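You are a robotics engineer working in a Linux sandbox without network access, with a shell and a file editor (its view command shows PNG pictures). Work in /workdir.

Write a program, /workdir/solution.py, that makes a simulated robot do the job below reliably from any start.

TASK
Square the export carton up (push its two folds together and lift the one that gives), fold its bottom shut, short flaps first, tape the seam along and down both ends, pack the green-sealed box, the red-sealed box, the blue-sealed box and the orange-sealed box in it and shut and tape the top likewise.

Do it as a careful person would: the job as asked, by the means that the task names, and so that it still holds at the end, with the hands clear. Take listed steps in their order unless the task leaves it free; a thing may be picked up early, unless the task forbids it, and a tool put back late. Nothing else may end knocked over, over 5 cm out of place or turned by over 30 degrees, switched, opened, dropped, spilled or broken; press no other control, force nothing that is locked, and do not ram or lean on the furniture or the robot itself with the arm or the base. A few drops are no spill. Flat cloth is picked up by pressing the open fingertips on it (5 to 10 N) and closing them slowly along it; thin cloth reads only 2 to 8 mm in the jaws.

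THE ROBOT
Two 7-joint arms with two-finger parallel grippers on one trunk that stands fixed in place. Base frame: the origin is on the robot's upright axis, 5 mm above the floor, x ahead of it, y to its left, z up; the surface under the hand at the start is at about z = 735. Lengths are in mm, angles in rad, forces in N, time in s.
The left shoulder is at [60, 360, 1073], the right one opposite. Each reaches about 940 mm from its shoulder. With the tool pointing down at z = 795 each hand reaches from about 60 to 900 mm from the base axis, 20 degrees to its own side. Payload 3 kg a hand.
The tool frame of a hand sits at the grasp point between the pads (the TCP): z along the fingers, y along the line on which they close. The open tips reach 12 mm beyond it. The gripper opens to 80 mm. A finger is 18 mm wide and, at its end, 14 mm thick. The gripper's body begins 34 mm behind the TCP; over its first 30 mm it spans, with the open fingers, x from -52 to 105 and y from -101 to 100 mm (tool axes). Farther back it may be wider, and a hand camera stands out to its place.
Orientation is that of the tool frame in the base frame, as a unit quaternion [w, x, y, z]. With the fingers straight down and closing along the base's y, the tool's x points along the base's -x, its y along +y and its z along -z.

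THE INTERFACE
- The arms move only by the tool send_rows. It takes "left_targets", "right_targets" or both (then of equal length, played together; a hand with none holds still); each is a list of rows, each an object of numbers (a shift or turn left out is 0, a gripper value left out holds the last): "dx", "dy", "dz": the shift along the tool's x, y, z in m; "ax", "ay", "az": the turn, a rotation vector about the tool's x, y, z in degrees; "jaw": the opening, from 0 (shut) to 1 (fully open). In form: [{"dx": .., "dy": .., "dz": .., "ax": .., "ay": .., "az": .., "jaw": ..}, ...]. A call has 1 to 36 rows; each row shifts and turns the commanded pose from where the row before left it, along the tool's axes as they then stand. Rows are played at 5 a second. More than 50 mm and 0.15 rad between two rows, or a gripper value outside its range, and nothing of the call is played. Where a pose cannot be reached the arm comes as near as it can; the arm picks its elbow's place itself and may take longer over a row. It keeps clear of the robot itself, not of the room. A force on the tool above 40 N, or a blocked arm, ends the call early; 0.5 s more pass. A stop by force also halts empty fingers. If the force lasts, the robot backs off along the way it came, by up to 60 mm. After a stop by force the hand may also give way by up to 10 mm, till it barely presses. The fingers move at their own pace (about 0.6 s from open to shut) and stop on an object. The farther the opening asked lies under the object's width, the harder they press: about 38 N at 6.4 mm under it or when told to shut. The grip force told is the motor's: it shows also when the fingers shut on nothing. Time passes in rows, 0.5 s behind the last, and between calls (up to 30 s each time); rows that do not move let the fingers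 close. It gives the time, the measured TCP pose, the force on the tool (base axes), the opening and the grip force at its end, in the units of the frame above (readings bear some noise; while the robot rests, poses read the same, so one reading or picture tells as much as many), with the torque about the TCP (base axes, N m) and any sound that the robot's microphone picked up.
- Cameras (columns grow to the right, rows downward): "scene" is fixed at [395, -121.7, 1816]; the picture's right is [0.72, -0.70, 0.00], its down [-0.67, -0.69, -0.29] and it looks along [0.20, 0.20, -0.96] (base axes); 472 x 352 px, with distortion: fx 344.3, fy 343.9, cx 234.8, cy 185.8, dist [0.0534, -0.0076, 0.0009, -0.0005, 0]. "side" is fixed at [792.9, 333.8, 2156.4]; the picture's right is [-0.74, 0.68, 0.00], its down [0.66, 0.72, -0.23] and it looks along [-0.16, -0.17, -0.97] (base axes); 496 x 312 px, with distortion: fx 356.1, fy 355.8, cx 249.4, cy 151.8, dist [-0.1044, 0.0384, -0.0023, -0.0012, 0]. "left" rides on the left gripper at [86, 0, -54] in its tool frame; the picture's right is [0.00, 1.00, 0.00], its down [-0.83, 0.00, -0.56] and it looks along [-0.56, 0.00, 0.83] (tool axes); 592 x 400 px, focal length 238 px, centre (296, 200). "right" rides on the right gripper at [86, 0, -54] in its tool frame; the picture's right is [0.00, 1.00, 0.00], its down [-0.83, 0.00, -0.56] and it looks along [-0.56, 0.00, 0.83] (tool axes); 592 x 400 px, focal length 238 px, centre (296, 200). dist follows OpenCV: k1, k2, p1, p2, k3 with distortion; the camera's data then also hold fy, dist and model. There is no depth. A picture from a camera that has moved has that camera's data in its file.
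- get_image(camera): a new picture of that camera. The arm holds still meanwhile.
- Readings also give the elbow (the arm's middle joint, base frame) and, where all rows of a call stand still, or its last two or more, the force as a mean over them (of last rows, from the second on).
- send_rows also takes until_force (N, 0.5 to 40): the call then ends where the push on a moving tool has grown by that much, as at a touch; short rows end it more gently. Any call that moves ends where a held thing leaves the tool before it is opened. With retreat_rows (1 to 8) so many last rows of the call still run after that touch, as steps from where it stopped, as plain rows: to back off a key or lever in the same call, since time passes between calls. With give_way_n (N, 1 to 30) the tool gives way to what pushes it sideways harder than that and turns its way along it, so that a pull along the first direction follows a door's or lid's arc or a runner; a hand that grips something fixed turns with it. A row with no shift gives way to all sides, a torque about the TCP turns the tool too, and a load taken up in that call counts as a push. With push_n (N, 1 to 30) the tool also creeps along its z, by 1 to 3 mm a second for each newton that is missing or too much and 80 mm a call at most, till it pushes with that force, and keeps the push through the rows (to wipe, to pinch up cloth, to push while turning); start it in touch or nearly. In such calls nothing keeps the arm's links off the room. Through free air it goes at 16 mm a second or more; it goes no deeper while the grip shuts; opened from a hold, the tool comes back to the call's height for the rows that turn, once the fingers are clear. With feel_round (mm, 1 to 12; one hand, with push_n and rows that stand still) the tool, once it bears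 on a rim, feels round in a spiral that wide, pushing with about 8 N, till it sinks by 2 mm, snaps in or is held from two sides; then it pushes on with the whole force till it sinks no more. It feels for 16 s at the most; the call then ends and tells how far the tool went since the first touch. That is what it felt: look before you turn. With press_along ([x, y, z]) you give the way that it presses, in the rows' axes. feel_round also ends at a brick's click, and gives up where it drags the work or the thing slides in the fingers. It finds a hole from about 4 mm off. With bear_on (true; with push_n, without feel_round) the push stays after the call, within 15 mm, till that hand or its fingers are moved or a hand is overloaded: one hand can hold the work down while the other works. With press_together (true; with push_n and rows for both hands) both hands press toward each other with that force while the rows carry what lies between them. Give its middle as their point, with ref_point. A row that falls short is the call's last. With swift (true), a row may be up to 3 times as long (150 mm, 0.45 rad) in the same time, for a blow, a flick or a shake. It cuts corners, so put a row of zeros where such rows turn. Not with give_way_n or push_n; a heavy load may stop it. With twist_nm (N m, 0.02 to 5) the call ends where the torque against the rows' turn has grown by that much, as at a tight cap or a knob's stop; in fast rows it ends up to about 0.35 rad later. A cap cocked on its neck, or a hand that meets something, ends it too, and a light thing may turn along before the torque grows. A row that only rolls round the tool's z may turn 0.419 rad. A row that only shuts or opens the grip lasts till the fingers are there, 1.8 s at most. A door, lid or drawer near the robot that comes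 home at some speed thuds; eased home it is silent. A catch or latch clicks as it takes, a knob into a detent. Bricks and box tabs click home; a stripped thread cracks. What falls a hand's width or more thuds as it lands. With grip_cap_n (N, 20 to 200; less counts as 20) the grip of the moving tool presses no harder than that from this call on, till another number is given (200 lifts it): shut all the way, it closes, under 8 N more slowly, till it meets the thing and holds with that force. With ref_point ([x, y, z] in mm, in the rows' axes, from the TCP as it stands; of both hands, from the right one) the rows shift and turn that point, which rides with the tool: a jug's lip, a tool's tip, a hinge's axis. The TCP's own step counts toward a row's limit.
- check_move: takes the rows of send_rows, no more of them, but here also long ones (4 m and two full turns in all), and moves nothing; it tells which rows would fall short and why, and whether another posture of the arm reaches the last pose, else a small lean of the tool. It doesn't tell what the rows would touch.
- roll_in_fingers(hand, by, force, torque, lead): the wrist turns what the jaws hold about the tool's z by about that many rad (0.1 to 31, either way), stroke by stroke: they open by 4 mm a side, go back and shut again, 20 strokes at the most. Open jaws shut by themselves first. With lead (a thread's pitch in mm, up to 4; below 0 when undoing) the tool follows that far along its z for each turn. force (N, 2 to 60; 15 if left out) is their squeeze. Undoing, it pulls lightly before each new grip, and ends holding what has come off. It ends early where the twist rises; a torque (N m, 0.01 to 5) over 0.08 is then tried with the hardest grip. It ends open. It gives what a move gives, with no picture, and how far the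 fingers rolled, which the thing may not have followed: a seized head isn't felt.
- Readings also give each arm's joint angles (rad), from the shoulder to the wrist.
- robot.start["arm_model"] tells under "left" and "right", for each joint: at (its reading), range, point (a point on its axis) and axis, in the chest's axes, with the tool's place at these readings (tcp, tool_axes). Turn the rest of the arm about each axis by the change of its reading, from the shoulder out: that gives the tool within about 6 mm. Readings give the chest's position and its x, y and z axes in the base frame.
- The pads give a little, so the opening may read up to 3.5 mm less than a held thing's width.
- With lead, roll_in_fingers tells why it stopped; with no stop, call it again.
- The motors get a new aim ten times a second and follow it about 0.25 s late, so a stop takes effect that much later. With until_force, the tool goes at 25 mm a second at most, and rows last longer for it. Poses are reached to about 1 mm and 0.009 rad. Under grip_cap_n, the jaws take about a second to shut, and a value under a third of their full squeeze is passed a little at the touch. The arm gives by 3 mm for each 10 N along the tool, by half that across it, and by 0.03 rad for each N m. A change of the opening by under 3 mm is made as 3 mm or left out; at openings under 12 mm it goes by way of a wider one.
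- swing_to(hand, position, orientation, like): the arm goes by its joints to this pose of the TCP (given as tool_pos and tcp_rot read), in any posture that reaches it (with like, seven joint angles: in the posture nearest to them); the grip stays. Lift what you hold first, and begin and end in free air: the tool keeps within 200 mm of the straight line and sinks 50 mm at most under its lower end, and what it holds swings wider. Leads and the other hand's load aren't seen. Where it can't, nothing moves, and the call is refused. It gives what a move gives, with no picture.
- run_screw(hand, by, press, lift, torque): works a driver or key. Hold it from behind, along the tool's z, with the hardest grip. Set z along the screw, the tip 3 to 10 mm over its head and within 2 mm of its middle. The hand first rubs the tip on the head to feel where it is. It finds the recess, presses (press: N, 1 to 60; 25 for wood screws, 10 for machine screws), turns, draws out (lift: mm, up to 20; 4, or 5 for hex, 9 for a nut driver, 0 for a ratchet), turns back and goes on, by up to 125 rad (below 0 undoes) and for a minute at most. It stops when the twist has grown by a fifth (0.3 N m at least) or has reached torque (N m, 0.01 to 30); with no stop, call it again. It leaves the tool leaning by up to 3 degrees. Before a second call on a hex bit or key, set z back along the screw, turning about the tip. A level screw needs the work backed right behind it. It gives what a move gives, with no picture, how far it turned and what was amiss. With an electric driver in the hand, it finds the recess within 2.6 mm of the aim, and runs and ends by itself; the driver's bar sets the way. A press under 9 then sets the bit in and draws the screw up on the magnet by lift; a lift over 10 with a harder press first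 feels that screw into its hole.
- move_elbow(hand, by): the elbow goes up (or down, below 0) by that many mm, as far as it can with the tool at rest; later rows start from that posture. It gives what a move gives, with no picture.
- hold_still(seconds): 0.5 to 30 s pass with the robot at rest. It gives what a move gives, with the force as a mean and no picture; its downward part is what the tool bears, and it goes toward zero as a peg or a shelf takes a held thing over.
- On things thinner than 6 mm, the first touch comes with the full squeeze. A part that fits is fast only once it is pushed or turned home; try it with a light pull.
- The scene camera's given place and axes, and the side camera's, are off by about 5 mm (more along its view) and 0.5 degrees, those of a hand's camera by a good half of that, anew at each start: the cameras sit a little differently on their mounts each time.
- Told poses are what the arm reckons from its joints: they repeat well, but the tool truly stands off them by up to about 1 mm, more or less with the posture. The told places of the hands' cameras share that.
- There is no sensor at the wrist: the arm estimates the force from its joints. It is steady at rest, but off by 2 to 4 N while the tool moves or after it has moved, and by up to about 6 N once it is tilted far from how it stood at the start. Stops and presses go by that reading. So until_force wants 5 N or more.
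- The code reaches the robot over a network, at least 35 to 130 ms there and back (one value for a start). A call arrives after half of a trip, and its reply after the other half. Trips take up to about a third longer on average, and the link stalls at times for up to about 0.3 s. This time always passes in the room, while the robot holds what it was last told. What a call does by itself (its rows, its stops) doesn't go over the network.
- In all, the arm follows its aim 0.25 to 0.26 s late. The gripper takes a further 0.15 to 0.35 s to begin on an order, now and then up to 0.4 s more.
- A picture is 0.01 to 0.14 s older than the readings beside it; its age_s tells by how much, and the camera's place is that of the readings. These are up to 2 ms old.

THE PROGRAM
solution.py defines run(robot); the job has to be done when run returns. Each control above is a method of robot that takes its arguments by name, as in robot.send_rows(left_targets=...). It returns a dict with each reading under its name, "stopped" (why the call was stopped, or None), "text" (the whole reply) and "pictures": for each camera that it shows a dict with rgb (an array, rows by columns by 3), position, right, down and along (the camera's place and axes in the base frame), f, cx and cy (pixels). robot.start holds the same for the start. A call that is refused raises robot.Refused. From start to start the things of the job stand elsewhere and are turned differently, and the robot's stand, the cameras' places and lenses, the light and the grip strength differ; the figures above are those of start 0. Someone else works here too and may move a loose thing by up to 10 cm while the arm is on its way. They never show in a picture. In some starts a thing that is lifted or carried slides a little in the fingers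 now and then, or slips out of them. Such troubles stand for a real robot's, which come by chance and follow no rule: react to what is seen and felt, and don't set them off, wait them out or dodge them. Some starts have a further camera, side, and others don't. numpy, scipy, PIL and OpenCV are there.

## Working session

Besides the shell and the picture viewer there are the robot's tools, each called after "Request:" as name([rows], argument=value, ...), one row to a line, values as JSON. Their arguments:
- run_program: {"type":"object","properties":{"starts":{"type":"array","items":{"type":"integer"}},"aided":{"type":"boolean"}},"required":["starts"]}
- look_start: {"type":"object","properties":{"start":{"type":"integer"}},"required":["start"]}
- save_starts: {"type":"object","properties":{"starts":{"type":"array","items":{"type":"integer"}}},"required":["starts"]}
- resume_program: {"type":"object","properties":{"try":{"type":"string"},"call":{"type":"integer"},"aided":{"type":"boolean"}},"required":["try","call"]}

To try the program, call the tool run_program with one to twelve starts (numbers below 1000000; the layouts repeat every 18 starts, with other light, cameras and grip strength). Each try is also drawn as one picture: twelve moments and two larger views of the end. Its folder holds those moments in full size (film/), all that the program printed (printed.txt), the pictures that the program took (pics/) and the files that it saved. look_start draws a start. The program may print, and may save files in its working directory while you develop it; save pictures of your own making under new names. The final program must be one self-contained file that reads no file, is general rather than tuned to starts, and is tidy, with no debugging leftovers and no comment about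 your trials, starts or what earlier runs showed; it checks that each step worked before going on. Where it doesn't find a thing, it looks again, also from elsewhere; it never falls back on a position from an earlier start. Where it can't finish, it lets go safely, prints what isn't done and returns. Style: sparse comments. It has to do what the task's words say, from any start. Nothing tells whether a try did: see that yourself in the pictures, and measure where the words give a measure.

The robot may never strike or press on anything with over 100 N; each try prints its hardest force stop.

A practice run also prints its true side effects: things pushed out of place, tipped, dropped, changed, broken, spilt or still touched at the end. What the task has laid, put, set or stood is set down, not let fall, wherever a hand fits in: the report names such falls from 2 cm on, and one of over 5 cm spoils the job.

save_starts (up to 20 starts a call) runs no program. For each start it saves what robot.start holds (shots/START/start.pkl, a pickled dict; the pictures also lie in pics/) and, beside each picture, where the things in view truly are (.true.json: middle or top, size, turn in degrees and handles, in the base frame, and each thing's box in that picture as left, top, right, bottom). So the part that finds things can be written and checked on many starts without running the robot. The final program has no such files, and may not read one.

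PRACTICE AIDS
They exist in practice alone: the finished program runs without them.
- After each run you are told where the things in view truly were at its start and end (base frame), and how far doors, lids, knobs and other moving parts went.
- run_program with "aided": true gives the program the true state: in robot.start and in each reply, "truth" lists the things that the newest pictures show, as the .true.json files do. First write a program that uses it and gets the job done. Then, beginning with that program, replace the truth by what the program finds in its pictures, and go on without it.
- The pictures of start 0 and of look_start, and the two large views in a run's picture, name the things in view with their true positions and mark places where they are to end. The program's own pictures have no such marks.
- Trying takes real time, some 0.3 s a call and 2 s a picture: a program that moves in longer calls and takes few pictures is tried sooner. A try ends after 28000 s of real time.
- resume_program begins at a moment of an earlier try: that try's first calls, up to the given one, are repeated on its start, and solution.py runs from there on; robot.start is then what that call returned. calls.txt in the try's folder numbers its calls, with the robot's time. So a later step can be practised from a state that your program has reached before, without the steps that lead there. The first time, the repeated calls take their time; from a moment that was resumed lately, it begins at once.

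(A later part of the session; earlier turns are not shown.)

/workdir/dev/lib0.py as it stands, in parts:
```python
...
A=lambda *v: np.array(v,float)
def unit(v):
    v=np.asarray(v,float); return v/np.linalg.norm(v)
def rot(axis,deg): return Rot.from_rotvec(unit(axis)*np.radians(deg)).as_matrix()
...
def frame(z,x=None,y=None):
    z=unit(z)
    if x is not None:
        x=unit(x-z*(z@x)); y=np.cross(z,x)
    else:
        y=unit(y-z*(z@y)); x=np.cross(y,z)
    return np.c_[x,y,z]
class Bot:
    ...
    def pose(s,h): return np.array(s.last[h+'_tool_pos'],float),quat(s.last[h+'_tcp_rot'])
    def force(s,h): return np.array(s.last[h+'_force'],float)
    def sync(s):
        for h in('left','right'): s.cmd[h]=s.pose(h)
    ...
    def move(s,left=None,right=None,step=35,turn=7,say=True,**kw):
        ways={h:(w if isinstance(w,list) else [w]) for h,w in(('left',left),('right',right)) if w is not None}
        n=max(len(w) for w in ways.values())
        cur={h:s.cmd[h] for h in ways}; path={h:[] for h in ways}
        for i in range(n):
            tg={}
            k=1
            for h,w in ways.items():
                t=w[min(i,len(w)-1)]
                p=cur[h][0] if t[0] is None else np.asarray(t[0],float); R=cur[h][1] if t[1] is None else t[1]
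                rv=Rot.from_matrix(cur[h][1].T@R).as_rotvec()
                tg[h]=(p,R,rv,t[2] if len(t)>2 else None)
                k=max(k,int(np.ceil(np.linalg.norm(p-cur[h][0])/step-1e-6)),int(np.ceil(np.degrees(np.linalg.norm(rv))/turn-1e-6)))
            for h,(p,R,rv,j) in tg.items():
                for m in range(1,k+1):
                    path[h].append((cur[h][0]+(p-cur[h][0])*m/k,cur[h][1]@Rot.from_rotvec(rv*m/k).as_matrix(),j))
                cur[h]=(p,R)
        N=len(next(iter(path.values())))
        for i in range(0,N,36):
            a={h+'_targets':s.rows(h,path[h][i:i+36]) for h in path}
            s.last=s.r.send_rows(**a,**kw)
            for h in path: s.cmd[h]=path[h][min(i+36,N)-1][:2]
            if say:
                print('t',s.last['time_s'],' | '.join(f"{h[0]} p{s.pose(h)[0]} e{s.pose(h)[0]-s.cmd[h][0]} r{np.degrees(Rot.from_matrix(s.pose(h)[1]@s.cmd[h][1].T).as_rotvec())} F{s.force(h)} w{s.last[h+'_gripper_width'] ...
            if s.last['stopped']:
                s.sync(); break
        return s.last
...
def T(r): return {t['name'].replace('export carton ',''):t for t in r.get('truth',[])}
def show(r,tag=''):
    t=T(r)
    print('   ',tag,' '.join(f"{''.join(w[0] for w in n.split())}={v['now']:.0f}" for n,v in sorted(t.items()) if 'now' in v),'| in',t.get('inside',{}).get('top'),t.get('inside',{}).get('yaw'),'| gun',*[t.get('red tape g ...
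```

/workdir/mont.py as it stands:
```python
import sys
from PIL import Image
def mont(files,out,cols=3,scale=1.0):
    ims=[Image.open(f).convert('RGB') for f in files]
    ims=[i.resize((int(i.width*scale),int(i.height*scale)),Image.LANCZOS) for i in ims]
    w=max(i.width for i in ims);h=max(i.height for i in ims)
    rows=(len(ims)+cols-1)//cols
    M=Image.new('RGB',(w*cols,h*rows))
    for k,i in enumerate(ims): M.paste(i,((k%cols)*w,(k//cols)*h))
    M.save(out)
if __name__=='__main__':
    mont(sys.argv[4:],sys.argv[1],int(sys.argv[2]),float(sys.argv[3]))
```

View /workdir/v/a.png

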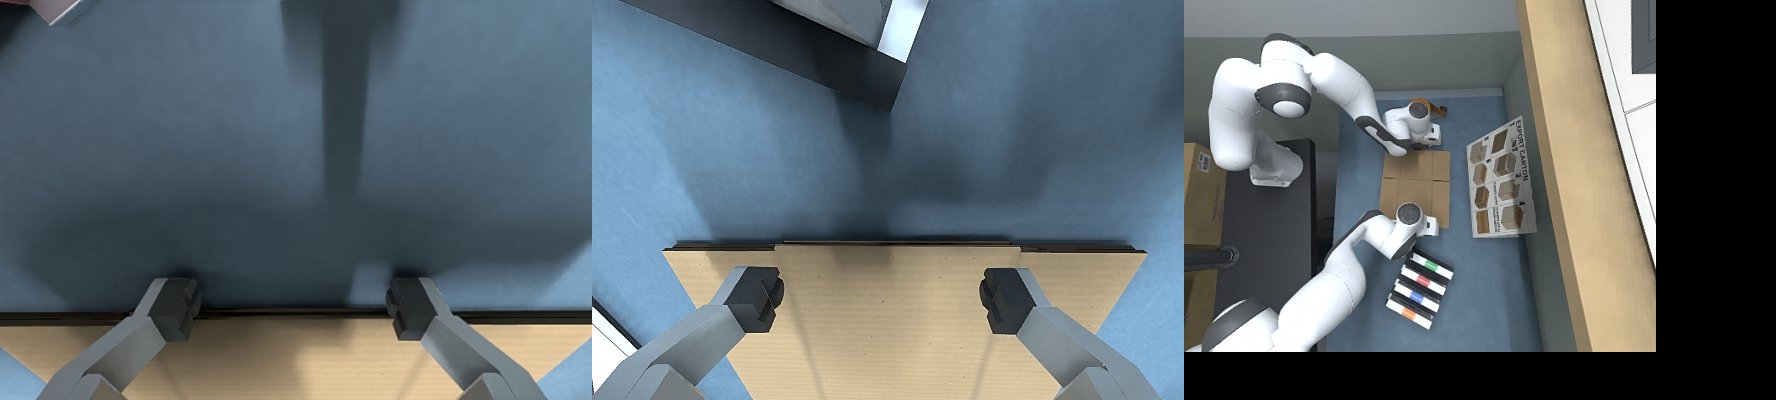

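```bash
cd /workdir; sed -i "s/s.last\['stopped'\] or '')/(s.last['stopped'] or '')[:90])/" dev/lib0.py; cat dev/lib0.py > solution.py; cat >> solution.py <<'E'
def run(robot):
    b=Bot(robot); t=T(robot.start)
    yaw=t['inside']['yaw']; u=rot(Z,yaw)@X; w=np.cross(Z,u)
    hinge=A(*t['right wall']['pivot']) if 'right wall' in t else A(*t['back wall']['pivot'])-149.5*u-6*Z
    z0=hinge[2]-3; hinge[2]=z0
    a=hinge-209.5*u; B=hinge+149.5*u
    RL=frame(-Z,x=-u); RR=frame(-Z,x=-u)
    b.move(left=(a-30*u+150*Z,RL,80),right=(B+20*u+220*Z,RR,80))
    b.move(left=(a-30*u+25*Z,RL,80),right=(B+20*u+25*Z,RR,80))
    b.sync()
    b.move(left=(a-30*u+13.5*Z,RL,80),right=(B+20*u+13.5*Z,RR,80))
    b.move(left=(a-11*u+13.5*Z,RL,80),right=(B+14*u+13.5*Z,RR,80),step=5)
    b.move(right=(B+3*u+13.5*Z,RR,80),step=1,until_force=6); show(b.last)
    p0=b.cmd['right'][0]
    last=2
    for th in (4,8,14,20,30,45,60,75,90,100):
        ws=[]
        for q in np.linspace(last,th,5)[1:]:
            d=149.5*((np.cos(np.radians(q))-1)*u+(np.sin(np.radians(q))-.035)*Z)
            ws.append((p0+d-1*u,RR))
        last=th
        b.move(right=ws,step=6); show(b.last)
        if th in(30,90):
            for c in('left','right','scene'): robot.get_image(camera=c)
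    b.move(right=(b.cmd['right'][0]+40*u,None),step=6); show(b.last)
    b.move(right=(b.cmd['right'][0]+40*u-10*Z,None),step=6); show(b.last)
    b.move(right=(b.cmd['right'][0]+40*u,None),step=6); show(b.last)
    b.move(right=(b.cmd['right'][0]+100*Z,None)); show(b.last)
    for k in range(3): show(robot.hold_still(seconds=4))
    for c in('left','right','scene'): robot.get_image(camera=c)
E
```

```text
(no output)
```

Request:
run_program(starts=[5], aided=true)

```text
start 5: the program ran to its end; ended at 53 s after 31 calls; force stops 1, the hardest at 44 N; side effects: none; picture: runs/004_start5/film.png
truly, at the start (base frame, mm): green-sealed box middle [642.0, -141.0, 806.0], turned 147.0 degrees; export carton inside top [571.0, 281.0, 817.0], turned -101.0 degrees; red-sealed box middle [608.0, -188.0, 806.0], turned 147.0 degrees; blue-sealed box middle [578.0, -238.0, 806.0], turned 147.0 degrees; orange-sealed box middle [545.0, -285.0, 806.0], turned 147.0 degrees; export carton left wall middle [645.0, 298.0, 747.0], turned to 2.0 degrees (shut 90.0, open 0.0); export carton left bottom flap middle [537.0, 318.0, 747.0], turned to 0.0 degrees (shut 90.0, open 0.0); ribbed foam stand middle [594.0, -214.0, 756.0], turned 147.0 degrees; export carton front bottom flap middle [528.0, 289.0, 741.0], turned to 0.0 degrees (shut 90.0, open 0.0); export carton back wall middle [612.0, 121.0, 750.0], turned to 178.0 degrees (shut 90.0, open 0.0); export carton left top flap middle [753.0, 278.0, 747.0], turned to 0.0 degrees (shut 90.0, open 0.0); export carton back bottom flap middle [500.0, 142.0, 750.0], turned to 0.0 degrees (shut 90.0, open 0.0); export carton front top flap middle [752.0, 248.0, 741.0], turned to 0.0 degrees (shut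 90.0, open 0.0); export carton right wall middle [607.0, 92.0, 743.0], turned to 2.0 degrees (shut 90.0, open 0.0); export carton right bottom flap middle [499.0, 112.0, 743.0], turned to -0.0 degrees (shut 90.0, open 0.0); export carton back top flap middle [724.0, 101.0, 750.0], turned to 0.0 degrees (shut 90.0, open 0.0)
truly, at the end (base frame, mm): export carton middle [645.0, 287.0, 741.0], turned -100.0 degrees; green-sealed box middle [642.0, -141.0, 806.0], turned 147.0 degrees; export carton inside top [577.0, 299.0, 818.0], turned -100.0 degrees; red-sealed box middle [608.0, -188.0, 806.0], turned 147.0 degrees; blue-sealed box middle [578.0, -238.0, 806.0], turned 147.0 degrees; orange-sealed box middle [545.0, -285.0, 806.0], turned 147.0 degrees; export carton left wall middle [650.0, 317.0, 747.0], turned to 2.0 degrees (shut 90.0, open 0.0); export carton left top flap middle [759.0, 298.0, 747.0], turned to 0.2 degrees (shut 90.0, open 0.0); export carton left bottom flap middle [542.0, 336.0, 747.0], turned to 0.2 degrees (shut 90.0, open 0.0); red tape gun middle [657.0, 533.0, 768.0], turned 20.0 degrees; export carton front top flap middle [757.0, 268.0, 741.0], turned to -0.0 degrees (shut 90.0, open 0.0); export carton front bottom flap middle [533.0, 306.0, 741.0], turned to -0.0 degrees (shut 90.0, open 0.0); export carton back wall middle [620.0, 139.0, 750.0], turned to 178.0 degrees (shut 90.0, open 0.0); export carton back bottom flap middle [508.0, 159.0, 750.0], turned to 0.4 degrees (shut 90.0, open 0.0); export carton back top flap middle [732.0, 120.0, 750.0], turned to 0.4 degrees (shut 90.0, open 0.0); ribbed foam stand middle [594.0, -214.0, 756.0], turned 147.0 degrees
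truly, parts that move: export carton left wall turns from 90 (shut) to 0 (open) degrees: 2 at the start, 2 to 2 on the way, 2 at the end; export carton left bottom flap turns from 90 (shut) to 0 (open) degrees: 0 at the start, 0 to 0.2 on the way, 0.2 at the end; export carton front bottom flap turns from 90 (shut) to 0 (open) degrees: 0 at the start, 0 to 0 on the way, -0 at the end; export carton back wall turns from 90 (shut) to 0 (open) degrees: 178 at the start, 178 to 178 on the way, 178 at the end; export carton left top flap turns from 90 (shut) to 0 (open) degrees: 0 at the start, 0 to 0.2 on the way, 0.2 at the end; export carton back bottom flap turns from 90 (shut) to 0 (open) degrees: 0 at the start, 0 to 0.4 on the way, 0.4 at the end; export carton front top flap turns from 90 (shut) to 0 (open) degrees: 0 at the start, 0 to 0 on the way, -0 at the end; export carton right wall turns from 90 (shut) to 0 (open) degrees: 2 at the start, 2 to 2 on the way, 2 at the end
 | in [577.0, 309.0, 836.0] -100.0 | gun [657.0, 533.0, 768.0] 20.0 0 
t 22.4 r p[602.6  44.  854.8] e[  2.2 -15.3   1.8] r[-1.1  0.4  1. ] F[ -9.6 -37.6  10.8] w79.9 
     bbf=0 btf=0 bw=178 fbf=0 ftf=-0 lbf=0 ltf=0 lw=2 | in [581.0, 326.0, 844.0] -100.0 | gun [657.0, 533.0, 768.0] 20.0 0 
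t 23.4 r p[603.2  45.5 855.9] e[ -3.2 -44.2 -20.8] r[-1.3  0.4  1.3] F[-0.3 -0.1  0.6] w79.9 stopped in row 2 (right hand): the force on the tool passed its limit at 44 N (the reading
     bbf=0 btf=0 bw=178 fbf=-0 ftf=-0 lbf=0 ltf=0 lw=2 | in [577.0, 299.0, 818.0] -100.0 | gun [657.0, 533.0, 768.0] 20.0 0 
t 27.2 r p[613.7 124.4 892.9] e[ 0.5 -0.7  1.2] r[ 0.2  0.1 -0.4] F[ 1.  -0.3  1.5] w79.9 
     bbf=0 btf=0 bw=178 fbf=-0 ftf=-0 lbf=0 ltf=0 lw=2 | in [577.0, 299.0, 818.0] -100.0 | gun [657.0, 533.0, 768.0] 20.0 0 
t 29.4 r p[620.2 158.7 897. ] e[-0.4 -4.3  0.2] r[ 0.   0.  -0.1] F[-0.6 -1.2  0.3] w79.9 
     bbf=0 btf=0 bw=178 fbf=-0 ftf=-0 lbf=0 ltf=0 lw=2 | in [577.0, 299.0, 818.0] -100.0 | gun [657.0, 533.0, 768.0] 20.0 0 
t 31.9 r p[618.  168.  896.2] e[ -7.6 -20.5   1.7] r[ 0.4 -0.1  0.8] F[-0.3 -0.5  0.1] w79.9 
     bbf=0 btf=0 bw=178 fbf=-0 ftf=-0 lbf=0 ltf=0 lw=2 | in [577.0, 299.0, 818.0] -100.0 | gun [657.0, 533.0, 768.0] 20.0 0 
t 33.9 r p[610.7 128.9 895.7] e[ -7.2 -20.4   1.2] r[ 0.5 -0.   0.9] F[0.  0.7 0.9] w79.9 
     bbf=0 btf=0 bw=178 fbf=-0 ftf=-0 lbf=0 ltf=0 lw=2 | in [577.0, 299.0, 818.0] -100.0 | gun [657.0, 533.0, 768.0] 20.0 0 
t 36.0 r p[603.7  89.8 885.4] e[ -6.6 -20.2   0.9] r[ 0.6 -0.1  0.8] F[ 1.6  0.4 -0.2] w79.9 
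     bbf=0 btf=0 bw=178 fbf=-0 ftf=-0 lbf=0 ltf=0 lw=2 | in [577.0, 299.0, 818.0] -100.0 | gun [657.0, 533.0, 768.0] 20.0 0 
t 37.9 r p[596.7  50.4 885.3] e[ -6.  -20.3   0.8] r[ 0.5 -0.   0.9] F[-0.3  0.   0.3] w79.9 
     bbf=0 btf=0 bw=178 fbf=-0 ftf=-0 lbf=0 ltf=0 lw=2 | in [577.0, 299.0, 818.0] -100.0 | gun [657.0, 533.0, 768.0] 20.0 0 
t 39.1 r p[596.3  49.  985.5] e[ -6.4 -21.7   1. ] r[ 0.3 -0.   0.8] F[-0.2 -0.3  0.2] w79.9 
     bbf=0 btf=0 bw=178 fbf=-0 ftf=-0 lbf=0 ltf=0 lw=2 | in [577.0, 299.0, 818.0] -100.0 | gun [657.0, 533.0, 768.0] 20.0 0 
     bbf=0 btf=0 bw=178 fbf=-0 ftf=-0 lbf=0 ltf=0 lw=2 | in [577.0, 299.0, 818.0] -100.0 | gun [657.0, 533.0, 768.0] 20.0 0 
     bbf=0 btf=0 bw=178 fbf=-0 ftf=-0 lbf=0 ltf=0 lw=2 | in [577.0, 299.0, 818.0] -100.0 | gun [657.0, 533.0, 768.0] 20.0 0 
     bbf=0 btf=0 bw=178 fbf=-0 ftf=-0 lbf=0 ltf=0 lw=2 | in [577.0, 299.0, 818.0] -100.0 | gun [657.0, 533.0, 768.0] 20.0 0
```

```bash
cd /workdir; cut -c1-170 runs/004_start5/printed.txt | head -20;  python3 mont.py v/a.png 3 1.0 $(ls runs/004_start5/pics/*.png | tail -9|head -3)
```

```text
t 4.6 l p[666.7 399.4 889.7] e[ 0.  -0.7  0.7] r[0.  0.  0.1] F[-0.7  0.4  1.1] w79.9 | r p[589.   -2.2 959.3] e[ 0.3 -0.8  0.3] r[ 0.2 -0.  -0.1] F[ 0.   0.5 -0.3] w79.9
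t 7.1 l p[666.1 400.5 764.6] e[-0.6  0.4  0.6] r[-0.  -0.2  0.1] F[ 0.1 -0.3  0.8] w79.9 | r p[589.3  -1.3 764.8] e[0.6 0.1 0.8] r[ 0.2 -0.  -0.1] F[0.2 0.3 1.2] w79.9 
t 7.9 l p[667.4 399.9 753. ] e[ 0.7 -0.2  0.5] r[0.  0.  0.1] F[-0.1  0.6  0.7] w79.9 | r p[588.7  -1.  752.7] e[0.  0.4 0.2] r[ 0.2 -0.  -0.1] F[-1.   0.6  1. ] w79.9 
t 9.3 l p[663.  382.  753.1] e[-0.1  0.6  0.6] r[0.  0.2 0.1] F[ 0.1 -0.2  0.3] w79.9 | r p[589.5   5.  752.7] e[-0.3  0.5  0.2] r[ 0.2 -0.  -0.1] F[-1.9 -1.1  1.5] w79.9
t 12.1 r p[591.8  12.9 751.9] e[-0.1 -2.4 -0.6] r[-0.1  0.2  0.1] F[-2.3 -5.2  2.8] w79.9 
     bbf=0 btf=0 bw=178 ftf=0 lbf=0 ltf=0 lw=2 rbf=-0 rtf=-0 rw=2 | in [573.0, 285.0, 818.0] -101.0 | gun [657.0, 533.0, 768.0] 20.0 0 
t 13.5 r p[592.   14.5 756.5] e[-0.2 -2.1 -1.2] r[-0.3  0.2  0.2] F[-2.2 -5.8  1.1] w79.9 
     bbf=0 btf=0 bw=178 ftf=0 lbf=0 ltf=0 lw=2 rbf=-0 rtf=-0 rw=2 | in [573.0, 288.0, 819.0] -101.0 | gun [657.0, 533.0, 768.0] 20.0 0 
t 14.9 r p[592.   15.2 767.1] e[-0.4 -2.5 -1. ] r[-0.3  0.2  0.2] F[-1.7 -7.4 -1.2] w79.9 
     bbf=0 btf=0 bw=178 ftf=0 lbf=0 ltf=0 lw=2 rbf=-0 rtf=-0 rw=2 | in [574.0, 290.0, 822.0] -101.0 | gun [657.0, 533.0, 768.0] 20.0 0 
t 16.3 r p[593.4  17.  782.8] e[ 0.5 -3.6 -0.6] r[-0.4  0.1  0.3] F[-2.1 -9.2 -0.6] w79.9 
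     bbf=0 btf=0 bw=178 ftf=0 lbf=0 ltf=0 lw=2 rbf=-0 rtf=-0 rw=2 | in [575.0, 294.0, 826.0] -101.0 | gun [657.0, 533.0, 768.0] 20.0 0 
t 17.7 r p[594.   20.6 797.5] e[ 0.2 -4.5 -0.9] r[-0.5  0.   0.3] F[ -3.7 -12.8   2.5] w79.9 
     btf=0 bw=178 fbf=0 ftf=0 lbf=0 ltf=0 lw=2 rbf=-0 rtf=-0 rw=2 | in [576.0, 300.0, 830.0] -101.0 | gun [657.0, 533.0, 768.0] 20.0 0 
t 19.9 r p[596.4  27.4 821. ] e[ 0.5 -8.5 -1. ] r[-0.7  0.2  0.4] F[ -5.9 -20.3   2.7] w79.9 
     btf=0 bw=178 fbf=0 ftf=-0 lbf=0 ltf=0 lw=2 rbf=-0 rtf=-0 rw=2 | in [577.0, 309.0, 836.0] -100.0 | gun [657.0, 533.0, 768.0] 20.0 0 
t 22.4 r p[602.6  44.  854.8] e[  2.2 -15.3   1.8] r[-1.1  0.4  1. ] F[ -9.6 -37.6  10.8] w79.9 
     bbf=0 btf=0 bw=178 fbf=0 ftf=-0 lbf=0 ltf=0 lw=2 | in [581.0, 326.0, 844.0] -100.0 | gun [657.0, 533.0, 768.0] 20.0 0 
t 23.4 r p[603.2  45.5 855.9] e[ -3.2 -44.2 -20.8] r[-1.3  0.4  1.3] F[-0.3 -0.1  0.6] w79.9 stopped in row 2 (right hand): the force on the tool passed its limit at 44 N
     bbf=0 btf=0 bw=178 fbf=-0 ftf=-0 lbf=0 ltf=0 lw=2 | in [577.0, 299.0, 818.0] -100.0 | gun [657.0, 533.0, 768.0] 20.0 0 
```

View /workdir/v/a.png

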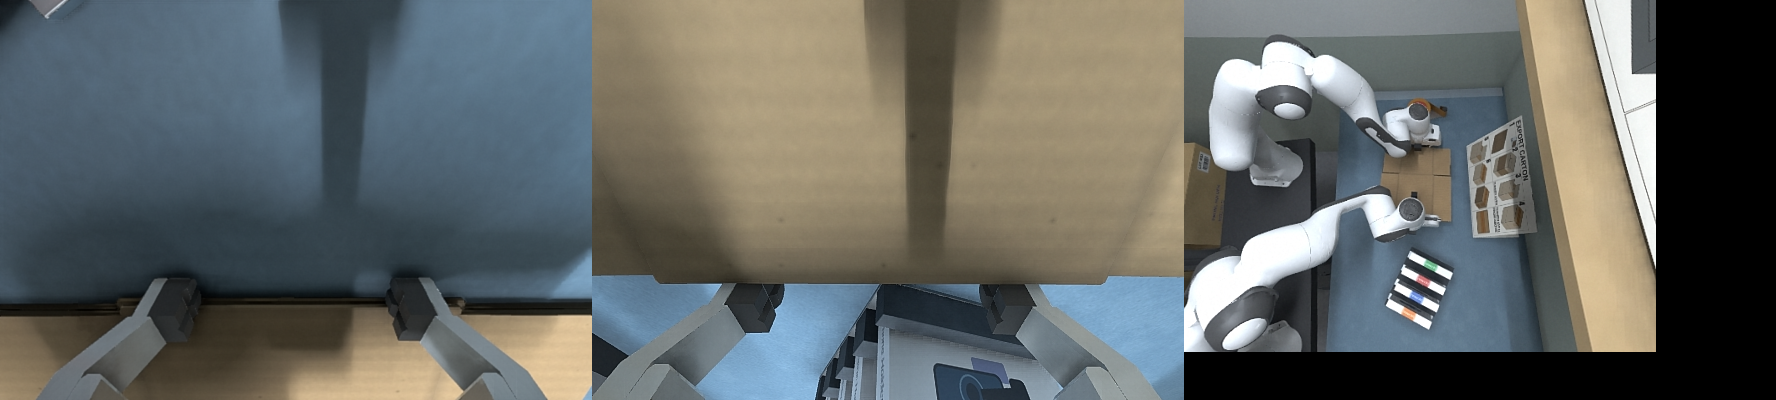

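```bash
cd /workdir; ls runs/004_start5/pics/*.png runs/003_start5/pics/*.png; cat > crop.py <<'E'
import sys
from PIL import Image
# crop.py out cols scale file:x0,y0,x1,y1 ...
out,cols,sc=sys.argv[1],int(sys.argv[2]),float(sys.argv[3])
ims=[]
for a in sys.argv[4:]:
    f,_,c=a.partition(':'); i=Image.open(f).convert('RGB')
    if c: i=i.crop(tuple(map(int,c.split(','))))
    ims.append(i.point(lambda v:255*(v/255)**.7).resize((int(i.width*sc),int(i.height*sc)),Image.LANCZOS))
w=max(i.width for i in ims);h=max(i.height for i in ims)
M=Image.new('RGB',(w*cols,h*((len(ims)+cols-1)//cols)))
for k,i in enumerate(ims): M.paste(i,((k%cols)*w,(k//cols)*h))
M.save(out)
E
python3 crop.py v/a.png 1 3 $(ls runs/004_start5/pics/*left.png | sed -n 2p):60,270,560,350 $(ls runs/004_start5/pics/*right.png | sed -n 2p):40,250,540,330 $(ls runs/003_start5/pics/*right.png | sed -n 2p):60,210,560,290 $(ls runs/003_start5/pics/*left.png | sed -n 2p):60,270,560,350
```

```text
runs/003_start5/pics/000_left.png
runs/003_start5/pics/000_right.png
runs/003_start5/pics/000_scene.png
runs/003_start5/pics/000_side.png
runs/003_start5/pics/014_left.png
runs/003_start5/pics/015_right.png
runs/003_start5/pics/016_scene.png
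runs/003_start5/pics/024_left.png
runs/003_start5/pics/025_right.png
runs/003_start5/pics/026_scene.png
runs/004_start5/pics/000_left.png
runs/004_start5/pics/000_right.png
runs/004_start5/pics/000_scene.png
runs/004_start5/pics/000_side.png
runs/004_start5/pics/014_left.png
runs/004_start5/pics/015_right.png
runs/004_start5/pics/016_scene.png
runs/004_start5/pics/022_left.png
runs/004_start5/pics/023_right.png
runs/004_start5/pics/024_scene.png
runs/004_start5/pics/036_left.png
runs/004_start5/pics/037_right.png
runs/004_start5/pics/038_scene.png
```

View /workdir/v/a.png

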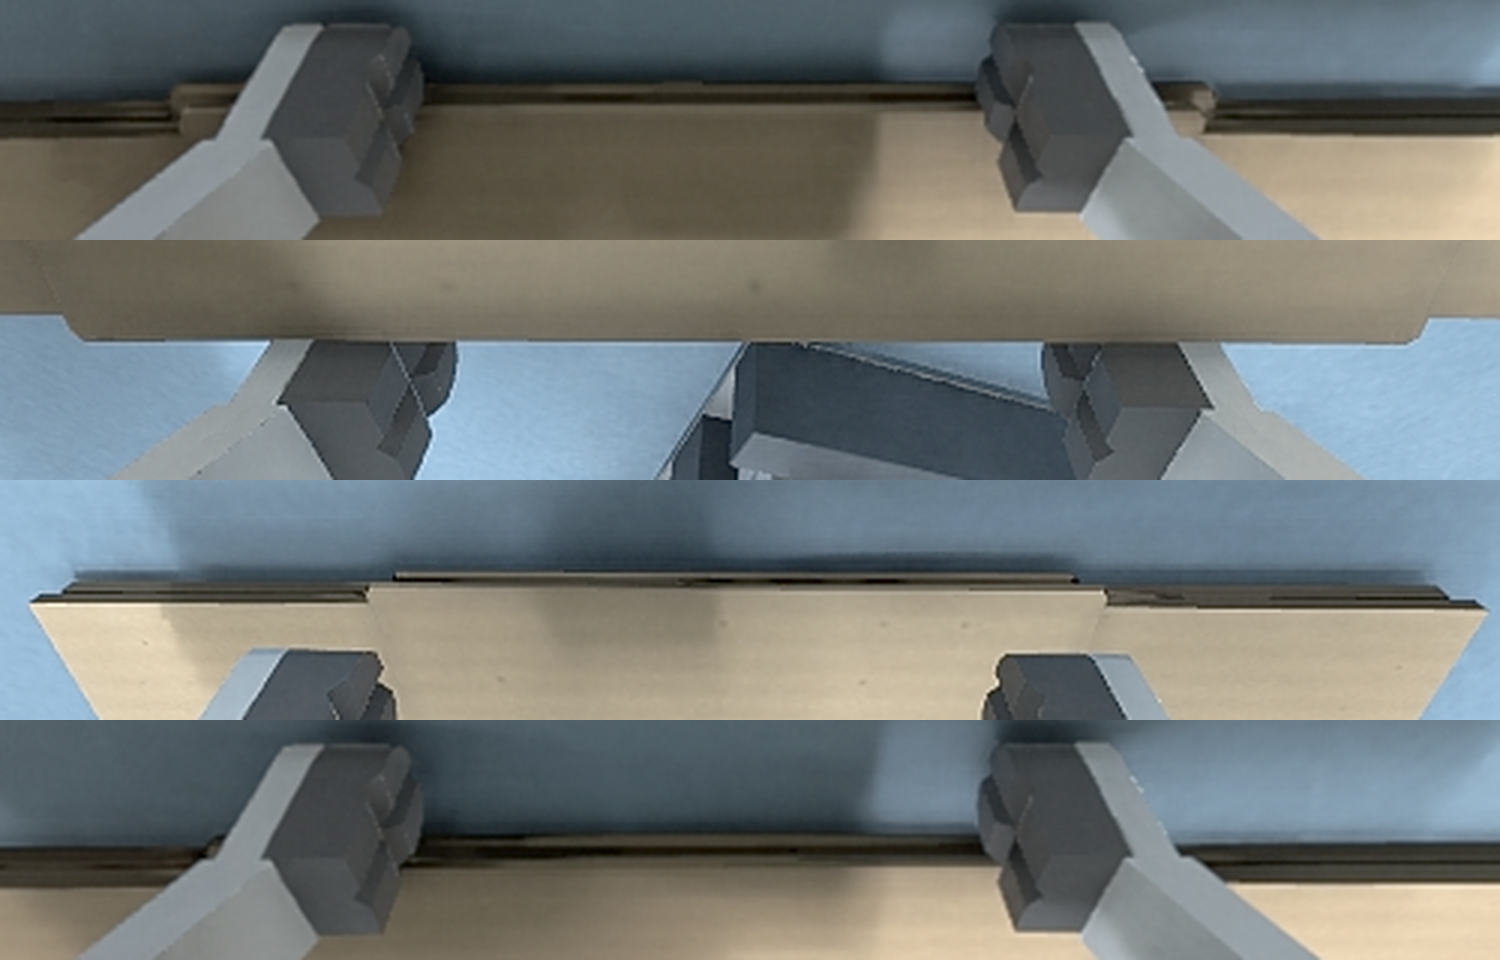

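```bash
cd /workdir; cat dev/lib0.py > solution.py; cat >> solution.py <<'E'
def run(robot):
    b=Bot(robot)
    def geo():
        t=T(b.last)
        w=-unit(A(*t['left wall']['axis'])); p=A(*t['left wall']['pivot']); q=A(*t['back wall']['pivot'])
        u=unit((q-p)*A(1,1,0)); a=p-149.5*u; a[2]=z0; q[2]=z0
        return a,q,u,np.cross(Z,u)
    z0=739.3
    def mv(**k):
        b.move(say=False,**k)
    def go(L,R):
        mv(left=L,right=R,step=20); b.sync(); mv(left=L,right=R)
    for tl,hl,tr,hr in((0,1,0,1),(0,1,0,8.5),(20,2.5,-10,2),(20,3,15,9)):
        a,B,u,w=geo()
        RL=frame(-Z*np.cos(np.radians(tl))+u*np.sin(np.radians(tl)),x=-u); RR=frame(-Z*np.cos(np.radians(tr))-u*np.sin(np.radians(tr)),x=-u)
        eL=RL@A(-9,0,12); eR=RR@A(9,0,12)
        if tl==0 and hr==1: mv(left=(a-30*u+150*Z,RL,80),right=(B+20*u+220*Z,RR,80))
        go((a-5*u+20*Z-eL,RL),(B+5*u+20*Z-eR,RR))
        go((a-3*u+hl*Z-eL,RL),(B+3*u+hr*Z-eR,RR))
        print('case',tl,hl,tr,hr)
        for d in(2,5,8,11,13):
            mv(left=(a+d*u+hl*Z-eL,RL),right=(B-d*u+hr*Z-eR,RR),step=1)
            t=T(b.last)
            print(d,'hl',round((b.pose('left')[0]+eL)[2]-z0,1),'hr',round((b.pose('right')[0]+eR)[2]-z0,1),b.force('left'),b.force('right'),t['left wall']['now'],t['left wall']['pivot'][2],t['back wall']['pivot'][2],b.last['stopped'])
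            if t['left wall']['now']>4 or b.last['stopped']: break
        if t['left wall']['now']>4: break
        mv(left=(a-5*u+hl*Z-eL,RL),right=(B+5*u+hr*Z-eR,RR),step=3)
    for c in('left','right'): robot.get_image(camera=c)
E
```

```text
(no output)
```

Request:
run_program(starts=[5], aided=true)

```text
start 5: the program ran to its end; ended at 55 s after 43 calls; force stops 3, the hardest at 73 N; side effects: none; picture: runs/005_start5/film.png
truly, at the start (base frame, mm): green-sealed box middle [642.0, -141.0, 806.0], turned 147.0 degrees; export carton inside top [571.0, 281.0, 817.0], turned -101.0 degrees; red-sealed box middle [608.0, -188.0, 806.0], turned 147.0 degrees; blue-sealed box middle [578.0, -238.0, 806.0], turned 147.0 degrees; orange-sealed box middle [545.0, -285.0, 806.0], turned 147.0 degrees; export carton left wall middle [645.0, 298.0, 747.0], turned to 2.0 degrees (shut 90.0, open 0.0); export carton left bottom flap middle [537.0, 318.0, 747.0], turned to 0.0 degrees (shut 90.0, open 0.0); ribbed foam stand middle [594.0, -214.0, 756.0], turned 147.0 degrees; export carton front bottom flap middle [528.0, 289.0, 741.0], turned to 0.0 degrees (shut 90.0, open 0.0); export carton back wall middle [612.0, 121.0, 750.0], turned to 178.0 degrees (shut 90.0, open 0.0); export carton left top flap middle [753.0, 278.0, 747.0], turned to 0.0 degrees (shut 90.0, open 0.0); export carton back bottom flap middle [500.0, 142.0, 750.0], turned to 0.0 degrees (shut 90.0, open 0.0); export carton front top flap middle [752.0, 248.0, 741.0], turned to 0.0 degrees (shut 90.0, open 0.0); export carton right wall middle [607.0, 92.0, 743.0], turned to 2.0 degrees (shut 90.0, open 0.0); export carton right bottom flap middle [499.0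, 112.0, 743.0], turned to -0.0 degrees (shut 90.0, open 0.0); export carton back top flap middle [724.0, 101.0, 750.0], turned to 0.0 degrees (shut 90.0, open 0.0)
truly, at the end (base frame, mm): export carton middle [642.0, 276.0, 741.0], turned -100.0 degrees; green-sealed box middle [642.0, -141.0, 806.0], turned 147.0 degrees; export carton inside top [573.0, 288.0, 817.0], turned -100.0 degrees; red-sealed box middle [608.0, -188.0, 806.0], turned 147.0 degrees; blue-sealed box middle [578.0, -238.0, 806.0], turned 147.0 degrees; orange-sealed box middle [545.0, -285.0, 806.0], turned 147.0 degrees; export carton left wall middle [647.0, 306.0, 747.0], turned to 2.0 degrees (shut 90.0, open 0.0); export carton back wall middle [616.0, 128.0, 750.0], turned to 178.0 degrees (shut 90.0, open 0.0); export carton left bottom flap middle [539.0, 325.0, 747.0], turned to 0.0 degrees (shut 90.0, open 0.0); export carton left top flap middle [755.0, 286.0, 747.0], turned to 0.0 degrees (shut 90.0, open 0.0); export carton front bottom flap middle [530.0, 296.0, 741.0], turned to 0.0 degrees (shut 90.0, open 0.0); export carton front top flap middle [754.0, 256.0, 741.0], turned to 0.0 degrees (shut 90.0, open 0.0); export carton back bottom flap middle [504.0, 148.0, 750.0], turned to 0.0 degrees (shut 90.0, open 0.0); red tape gun middle [655.0, 548.0, 768.0], turned 21.0 degrees; export carton back top flap middle [728.0, 109.0, 750.0], turned to 0.0 degrees (shut 90.0, open 0.0); ribbed foam stand middle [594.0, -214.0, 756.0], turned 147.0 degrees
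truly, parts that move: export carton left wall turns from 90 (shut) to 0 (open) degrees: 2 at the start, 2 to 2 on the way, 2 at the end; export carton left bottom flap turns from 90 (shut) to 0 (open) degrees: 0 at the start, 0 to 0 on the way, 0 at the end; export carton front bottom flap turns from 90 (shut) to 0 (open) degrees: 0 at the start, 0 to 0 on the way, 0 at the end; export carton back wall turns from 90 (shut) to 0 (open) degrees: 178 at the start, 178 to 178 on the way, 178 at the end; export carton left top flap turns from 90 (shut) to 0 (open) degrees: 0 at the start, 0 to 0 on the way, 0 at the end; export carton back bottom flap turns from 90 (shut) to 0 (open) degrees: 0 at the start, 0 to 0 on the way, 0 at the end; export carton front top flap turns from 90 (shut) to 0 (open) degrees: 0 at the start, 0 to 0 on the way, 0 at the end; export carton right wall turns from 90 (shut) to 0 (open) degrees: 2 at the start, 2 to 2 on the way, 2 at the end
case 0 1 0 1
2 hl 1.2 hr 0.9 [0.4 5.1 0.7] [-1.  -3.8  1.5] 2.0 748.0 748.0 None
5 hl 2.0 hr 0.3 [ 0.7 10.6  1.7] [ -3.  -10.6   3.9] 2.0 748.0 747.0 None
8 hl 2.6 hr -0.1 [ 2.3 16.4  1. ] [ -3.7 -14.6   3.2] 2.0 749.0 747.0 None
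11 hl 2.8 hr -0.3 [ 3.2 21.6  2.5] [ -5.2 -21.5   5. ] 2.0 749.0 747.0 None
13 hl 3.4 hr -0.8 [ 3.7 25.1  2.8] [ -6.9 -25.6   5.6] 2.0 749.0 746.0 None
case 0 1 0 8.5
2 hl 0.6 hr 8.7 [-0.4  5.3 -0.3] [-3.6 -5.   1.5] 2.0 748.0 748.0 None
5 hl 0.5 hr 8.9 [ 0.4 11.   0.1] [ -4.9 -12.4   2.1] 2.0 748.0 748.0 None
8 hl 1.3 hr 8.4 [ 1.9 18.5  0.7] [ -5.7 -17.7   1.9] 2.0 748.0 747.0 None
11 hl 1.6 hr 7.9 [ 3.2 23.8  1.8] [ -7.9 -24.4   3.3] 2.0 749.0 747.0 None
13 hl 2.3 hr 7.5 [ 4.1 27.6  2.2] [ -8.4 -26.4   3.4] 2.0 749.0 746.0 None
case 20 2.5 -10 2
2 hl 7.9 hr 2.0 [3.7 4.6 7.1] [-1.2 -3.6  2.2] 2.0 748.0 748.0 None
5 hl 8.1 hr 2.0 [ 2.3 10.1  6.8] [ -4.  -10.    4.1] 2.0 748.0 748.0 None
8 hl 8.4 hr 1.9 [ 1.7 12.8  8.6] [ -4.3 -16.2   5.1] 2.0 748.0 748.0 None
11 hl 9.6 hr 2.0 [ 2.2 15.4  9.8] [ -4.6 -18.7   6. ] 2.0 748.0 748.0 None
13 hl 9.9 hr 2.0 [ 3.6 17.4 10.8] [ -6.6 -23.    7.8] 2.0 748.0 748.0 None
case 20 3 15 9
2 hl 6.0 hr 8.9 [1.3 4.8 6.4] [-2.3 -4.4 -0.1] 2.0 748.0 748.0 None
5 hl 6.0 hr 8.0 [ 3.1 10.7  4.3] [-4.1 -9.5 -0.4] 2.0 748.0 748.0 None
8 hl 6.1 hr 8.0 [ 3.6 13.7  4.1] [ -5.  -15.5   1.8] 2.0 748.0 748.0 None
11 hl 8.2 hr 8.1 [ 2.7 16.   8.2] [ -5.8 -19.6   2.8] 2.0 748.0 748.0 None
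13 hl 8.9 hr 8.0 [ 3.7 17.3  9.9] [ -5.4 -22.6   4.2] 2.0 748.0 748.0 None
```

```bash
cd /workdir; cat dev/lib0.py > solution.py; cat >> solution.py <<'E'
def run(robot):
    b=Bot(robot)
    def geo():
        t=T(b.last)
        w=-unit(A(*t['left wall']['axis'])); p=A(*t['left wall']['pivot']); q=A(*t['back wall']['pivot'])
        u=unit((q-p)*A(1,1,0)); a=p-149.5*u; a[2]=z0; q[2]=z0
        return a,q,u,np.cross(Z,u)
    z0=739.3
    def mv(**k):
        b.move(say=False,**k)
    def go(L,R):
        mv(left=L,right=R,step=15); b.sync(); mv(left=L,right=R)
    first=1
    for tl,hl,tr,hr in((7,3,20,9),(7,3.5,20,10),(7,2.5,20,8),(12,4.5,20,11)):
        a,B,u,w=geo()
        RL=frame(-Z*np.cos(np.radians(tl))+u*np.sin(np.radians(tl)),x=u); RR=frame(-Z*np.cos(np.radians(tr))-u*np.sin(np.radians(tr)),x=-u)
        eL=RL@A(9,0,12); eR=RR@A(9,0,12)
        if first: mv(left=(a-30*u+150*Z,RL,80),right=(B+20*u+220*Z,RR,80)); first=0
        go((a-5*u+20*Z-eL,RL),(B+5*u+20*Z-eR,RR))
        go((a-3*u+hl*Z-eL,RL),(B+3*u+hr*Z-eR,RR))
        print('case',tl,hl,tr,hr)
        cl,cr=hl,hr
        for d in(2,5,8,11,13,15,17,18):
            mv(left=(a+d*u+cl*Z-eL,RL),right=(B-d*u+cr*Z-eR,RR),step=1)
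            t=T(b.last)
            ml,mr=[(b.pose(h)[0]+b.pose(h)[1]@A(9,0,12))[2]-z0 for h in('left','right')]
            cl+=(hl-ml)*.7-.3; cr+=(hr-mr)*.7+.3
            print(d,'hl',round(ml,1),'hr',round(mr,1),b.force('left'),b.force('right'),t['left wall']['now'],t['left wall']['pivot'][2],t['back wall']['pivot'][2],b.last['stopped'])
            if t['left wall']['now']>4 or b.last['stopped']: break
        if t['left wall']['now']>4: break
        mv(left=(a-5*u+hl*Z-eL,RL),right=(B+5*u+hr*Z-eR,RR),step=3)
    for c in('left','right'): robot.get_image(camera=c)
E
```

```text
(no output)
```

Request:
run_program(starts=[5], aided=true)

```text
start 5: the program ran to its end; ended at 71 s after 55 calls; force stops 0; side effects: none; picture: runs/006_start5/film.png
truly, at the start (base frame, mm): green-sealed box middle [642.0, -141.0, 806.0], turned 147.0 degrees; export carton inside top [571.0, 281.0, 817.0], turned -101.0 degrees; red-sealed box middle [608.0, -188.0, 806.0], turned 147.0 degrees; blue-sealed box middle [578.0, -238.0, 806.0], turned 147.0 degrees; orange-sealed box middle [545.0, -285.0, 806.0], turned 147.0 degrees; export carton left wall middle [645.0, 298.0, 747.0], turned to 2.0 degrees (shut 90.0, open 0.0); export carton left bottom flap middle [537.0, 318.0, 747.0], turned to 0.0 degrees (shut 90.0, open 0.0); ribbed foam stand middle [594.0, -214.0, 756.0], turned 147.0 degrees; export carton front bottom flap middle [528.0, 289.0, 741.0], turned to 0.0 degrees (shut 90.0, open 0.0); export carton back wall middle [612.0, 121.0, 750.0], turned to 178.0 degrees (shut 90.0, open 0.0); export carton left top flap middle [753.0, 278.0, 747.0], turned to 0.0 degrees (shut 90.0, open 0.0); export carton back bottom flap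 middle [500.0, 142.0, 750.0], turned to 0.0 degrees (shut 90.0, open 0.0); export carton front top flap middle [752.0, 248.0, 741.0], turned to 0.0 degrees (shut 90.0, open 0.0); export carton right wall middle [607.0, 92.0, 743.0], turned to 2.0 degrees (shut 90.0, open 0.0); export carton right bottom flap middle [499.0, 112.0, 743.0], turned to -0.0 degrees (shut 90.0, open 0.0); export carton back top flap middle [724.0, 101.0, 750.0], turned to 0.0 degrees (shut 90.0, open 0.0)
truly, at the end (base frame, mm): green-sealed box middle [642.0, -141.0, 806.0], turned 147.0 degrees; export carton inside top [573.0, 283.0, 817.0], turned -100.0 degrees; red-sealed box middle [608.0, -188.0, 806.0], turned 147.0 degrees; blue-sealed box middle [578.0, -238.0, 806.0], turned 147.0 degrees; orange-sealed box middle [545.0, -285.0, 806.0], turned 147.0 degrees; export carton left wall middle [647.0, 300.0, 747.0], turned to 2.0 degrees (shut 90.0, open 0.0); export carton back wall middle [615.0, 123.0, 750.0], turned to 178.0 degrees (shut 90.0, open 0.0); export carton left bottom flap middle [538.0, 319.0, 747.0], turned to 0.0 degrees (shut 90.0, open 0.0); export carton left top flap middle [755.0, 281.0, 747.0], turned to 0.0 degrees (shut 90.0, open 0.0); red tape gun middle [657.0, 533.0, 768.0], turned 20.0 degrees; export carton front bottom flap middle [529.0, 290.0, 741.0], turned to 0.2 degrees (shut 90.0, open 0.0); export carton front top flap middle [753.0, 251.0, 741.0], turned to 0.2 degrees (shut 90.0, open 0.0); export carton back bottom flap middle [503.0, 143.0, 750.0], turned to 0.0 degrees (shut 90.0, open 0.0); export carton back top flap middle [727.0, 103.0, 750.0], turned to 0.0 degrees (shut 90.0, open 0.0); ribbed foam stand middle [594.0, -214.0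, 756.0], turned 147.0 degrees; carton leaflet middle [959.0, 140.0, 872.0], turned -96.0 degrees
truly, parts that move: export carton left wall turns from 90 (shut) to 0 (open) degrees: 2 at the start, 2 to 3 on the way, 2 at the end; export carton left bottom flap turns from 90 (shut) to 0 (open) degrees: 0 at the start, 0 to 0 on the way, 0 at the end; export carton front bottom flap turns from 90 (shut) to 0 (open) degrees: 0 at the start, 0 to 0.2 on the way, 0.2 at the end; export carton back wall turns from 90 (shut) to 0 (open) degrees: 178 at the start, 177 to 178 on the way, 178 at the end; export carton left top flap turns from 90 (shut) to 0 (open) degrees: 0 at the start, 0 to 0 on the way, 0 at the end; export carton back bottom flap turns from 90 (shut) to 0 (open) degrees: 0 at the start, 0 to 0 on the way, 0 at the end; export carton front top flap turns from 90 (shut) to 0 (open) degrees: 0 at the start, 0 to 0.2 on the way, 0.2 at the end; export carton right wall turns from 90 (shut) to 0 (open) degrees: 2 at the start, 2 to 3 on the way, 2 at the end
case 7 3 20 9
2 hl 2.6 hr 9.0 [0.9 4.1 0.4] [-2.9 -3.3  0.5] 2.0 748.0 748.0 None
5 hl 3.6 hr 9.0 [1.6 8.9 1.6] [-3.5 -8.9  0.7] 2.0 748.0 748.0 None
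8 hl 3.5 hr 8.6 [ 2.6 14.2  3.4] [ -3.2 -12.2  -0.4] 2.0 748.0 748.0 None
11 hl 3.6 hr 9.0 [ 2.3 20.2  3.8] [ -4.5 -17.8  -0.2] 2.3 749.0 749.0 None
13 hl 3.6 hr 8.9 [ 5.6 23.3  3. ] [ -5.6 -22.2   0.3] 2.3 749.0 749.0 None
15 hl 3.6 hr 9.3 [ 5.1 27.1  4.3] [ -5.5 -25.9   0.5] 2.4 749.0 749.0 None
17 hl 3.6 hr 9.0 [ 5.4 30.6  6. ] [ -6.7 -30.7   0.8] 2.3 749.0 749.0 None
18 hl 3.6 hr 9.2 [ 5.5 32.5  6. ] [ -7.4 -32.8   0.5] 2.4 749.0 749.0 None
case 7 3.5 20 10
2 hl 3.5 hr 9.6 [1.1 4.1 0.9] [-0.8 -3.8  0. ] 2.0 748.0 748.0 None
5 hl 3.7 hr 9.7 [2.6 9.5 0.6] [-2.4 -9.9 -0.5] 2.0 748.0 748.0 None
8 hl 3.6 hr 9.6 [ 3.  14.5 -0.2] [ -3.3 -14.6  -0.5] 2.0 748.0 748.0 None
11 hl 3.4 hr 9.5 [ 4.6 19.5  2.1] [ -4.2 -19.7  -0.1] 2.0 748.0 748.0 None
13 hl 3.5 hr 10.1 [ 5.5 23.5  1.4] [ -5.4 -25.    0.1] 2.0 748.0 748.0 None
15 hl 3.6 hr 10.2 [ 6.3 27.8  0.8] [ -6.7 -28.9   0.2] 2.1 748.0 748.0 None
17 hl 3.5 hr 10.1 [ 7.6 31.8  2.3] [ -7.9 -31.8   1.4] 2.8 750.0 750.0 None
18 hl 3.5 hr 10.1 [ 7.  32.2  2.2] [ -8.1 -33.8   1. ] 2.8 750.0 750.0 None
case 7 2.5 20 8
2 hl 2.5 hr 7.6 [ 1.   4.3 -0.6] [-2.1 -2.  -0.7] 2.0 748.0 748.0 None
5 hl 2.1 hr 7.5 [ 2.3 11.1 -0.2] [-3.3 -8.5 -0.3] 2.0 748.0 748.0 None
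8 hl 2.3 hr 7.5 [ 2.9 15.9 -0.7] [ -4.6 -12.6   0.6] 2.0 748.0 748.0 None
11 hl 2.4 hr 8.3 [ 4.9 20.9 -1.9] [ -6.7 -21.1  -0.1] 2.0 748.0 748.0 None
13 hl 2.7 hr 8.0 [ 5.2 24.5 -2.2] [ -7.1 -23.4  -1.1] 2.0 748.0 748.0 None
15 hl 2.1 hr 8.0 [ 6.  28.3 -1.9] [ -8.6 -27.1   0.5] 2.0 748.0 748.0 None
17 hl 2.1 hr 8.1 [ 7.1 32.2 -1.5] [ -9.4 -31.3   0.4] 2.0 748.0 748.0 None
18 hl 2.0 hr 8.5 [ 8.3 34.8 -1.8] [ -9.6 -34.1   0.9] 2.1 749.0 748.0 None
case 12 4.5 20 11
2 hl 4.7 hr 10.5 [2.7 4.3 0. ] [-1.6 -3.9 -0.1] 2.0 748.0 748.0 None
5 hl 4.3 hr 10.2 [ 3.2 10.6  0.9] [-2.7 -7.9 -0.6] 2.0 748.0 748.0 None
8 hl 4.3 hr 10.5 [ 3.9 16.  -0.4] [ -3.6 -14.7   0. ] 2.0 748.0 748.0 None
11 hl 4.7 hr 11.3 [ 4.9 21.3 -0.4] [ -3.8 -20.3  -0.2] 2.0 748.0 748.0 None
13 hl 4.2 hr 11.0 [ 5.7 25.   0.5] [ -4.5 -23.9   0.1] 2.0 748.0 748.0 None
15 hl 4.4 hr 11.2 [ 7.  28.7  0.4] [ -5.3 -27.9  -0.9] 2.0 748.0 748.0 None
17 hl 4.3 hr 10.8 [ 6.6 32.1 -0.3] [ -6.8 -31.2  -0.4] 2.1 748.0 748.0 None
18 hl 4.3 hr 10.7 [ 7.6 34.   1.2] [ -7.4 -33.6   0.1] 3.0 751.0 751.0 None
```

```bash
cd /workdir; python3 - <<'E'
s=open('solution.py').read()
i=s.index("    for tl,hl,tr,hr in(")
s=s[:i]+'''    for tl,hl,tr,hr in((7,3,20,9),(5,1.5,20,9),(7,3,20,7),(7,3,20,11),(7,5,20,9),(7,3,-10,3),(0,1,20,9),(7,3,0,9),(7,5,20,11),(5,1.5,20,11),(7,3,20,10)):
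        a,B,u,w=geo()
        RL=frame(-Z*np.cos(np.radians(tl))+u*np.sin(np.radians(tl)),x=u); RR=frame(-Z*np.cos(np.radians(tr))-u*np.sin(np.radians(tr)),x=-u)
        eL=RL@A(9,0,12); eR=RR@A(9,0,12)
        if first: mv(left=(a-30*u+150*Z,RL,80),right=(B+20*u+220*Z,RR,80)); first=0
        go((a-5*u+20*Z-eL,RL),(B+5*u+20*Z-eR,RR))
        go((a-3*u+hl*Z-eL,RL),(B+3*u+hr*Z-eR,RR))
        out=[]
        cl,cr=hl,hr
        for d,up in((6,0),(12,0),(17,0),(17,3),(17,6),(17,10),(17.5,15)):
            mv(left=(a+d*u+cl*Z-eL,RL),right=(B-d*u+(cr+up)*Z-eR,RR),step=2)
            t=T(b.last)
            ml,mr=[(b.pose(h)[0]+b.pose(h)[1]@A(9,0,12))[2]-z0 for h in('left','right')]
            if not up: cl+=(hl-ml)*.8-.5*(d<17); cr+=(hr-mr)*.8+.5*(d<17); info=(round(ml,1),round(mr,1),b.force('right'))
            out.append(t['left wall']['now'])
            if t['left wall']['now']>5 or b.last['stopped']: break
        print('case',tl,hl,tr,hr,*info,out,b.force('right'),b.last['stopped'] or '')
        if hr==10: break
        mv(right=(B-14*u+cr*Z-eR,RR),step=3)
        mv(left=(a-5*u+hl*Z-eL,RL),right=(B+5*u+hr*Z-eR,RR),step=3)
'''
open('solution.py','w').write(s)
E
```

```text
(no output)
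```

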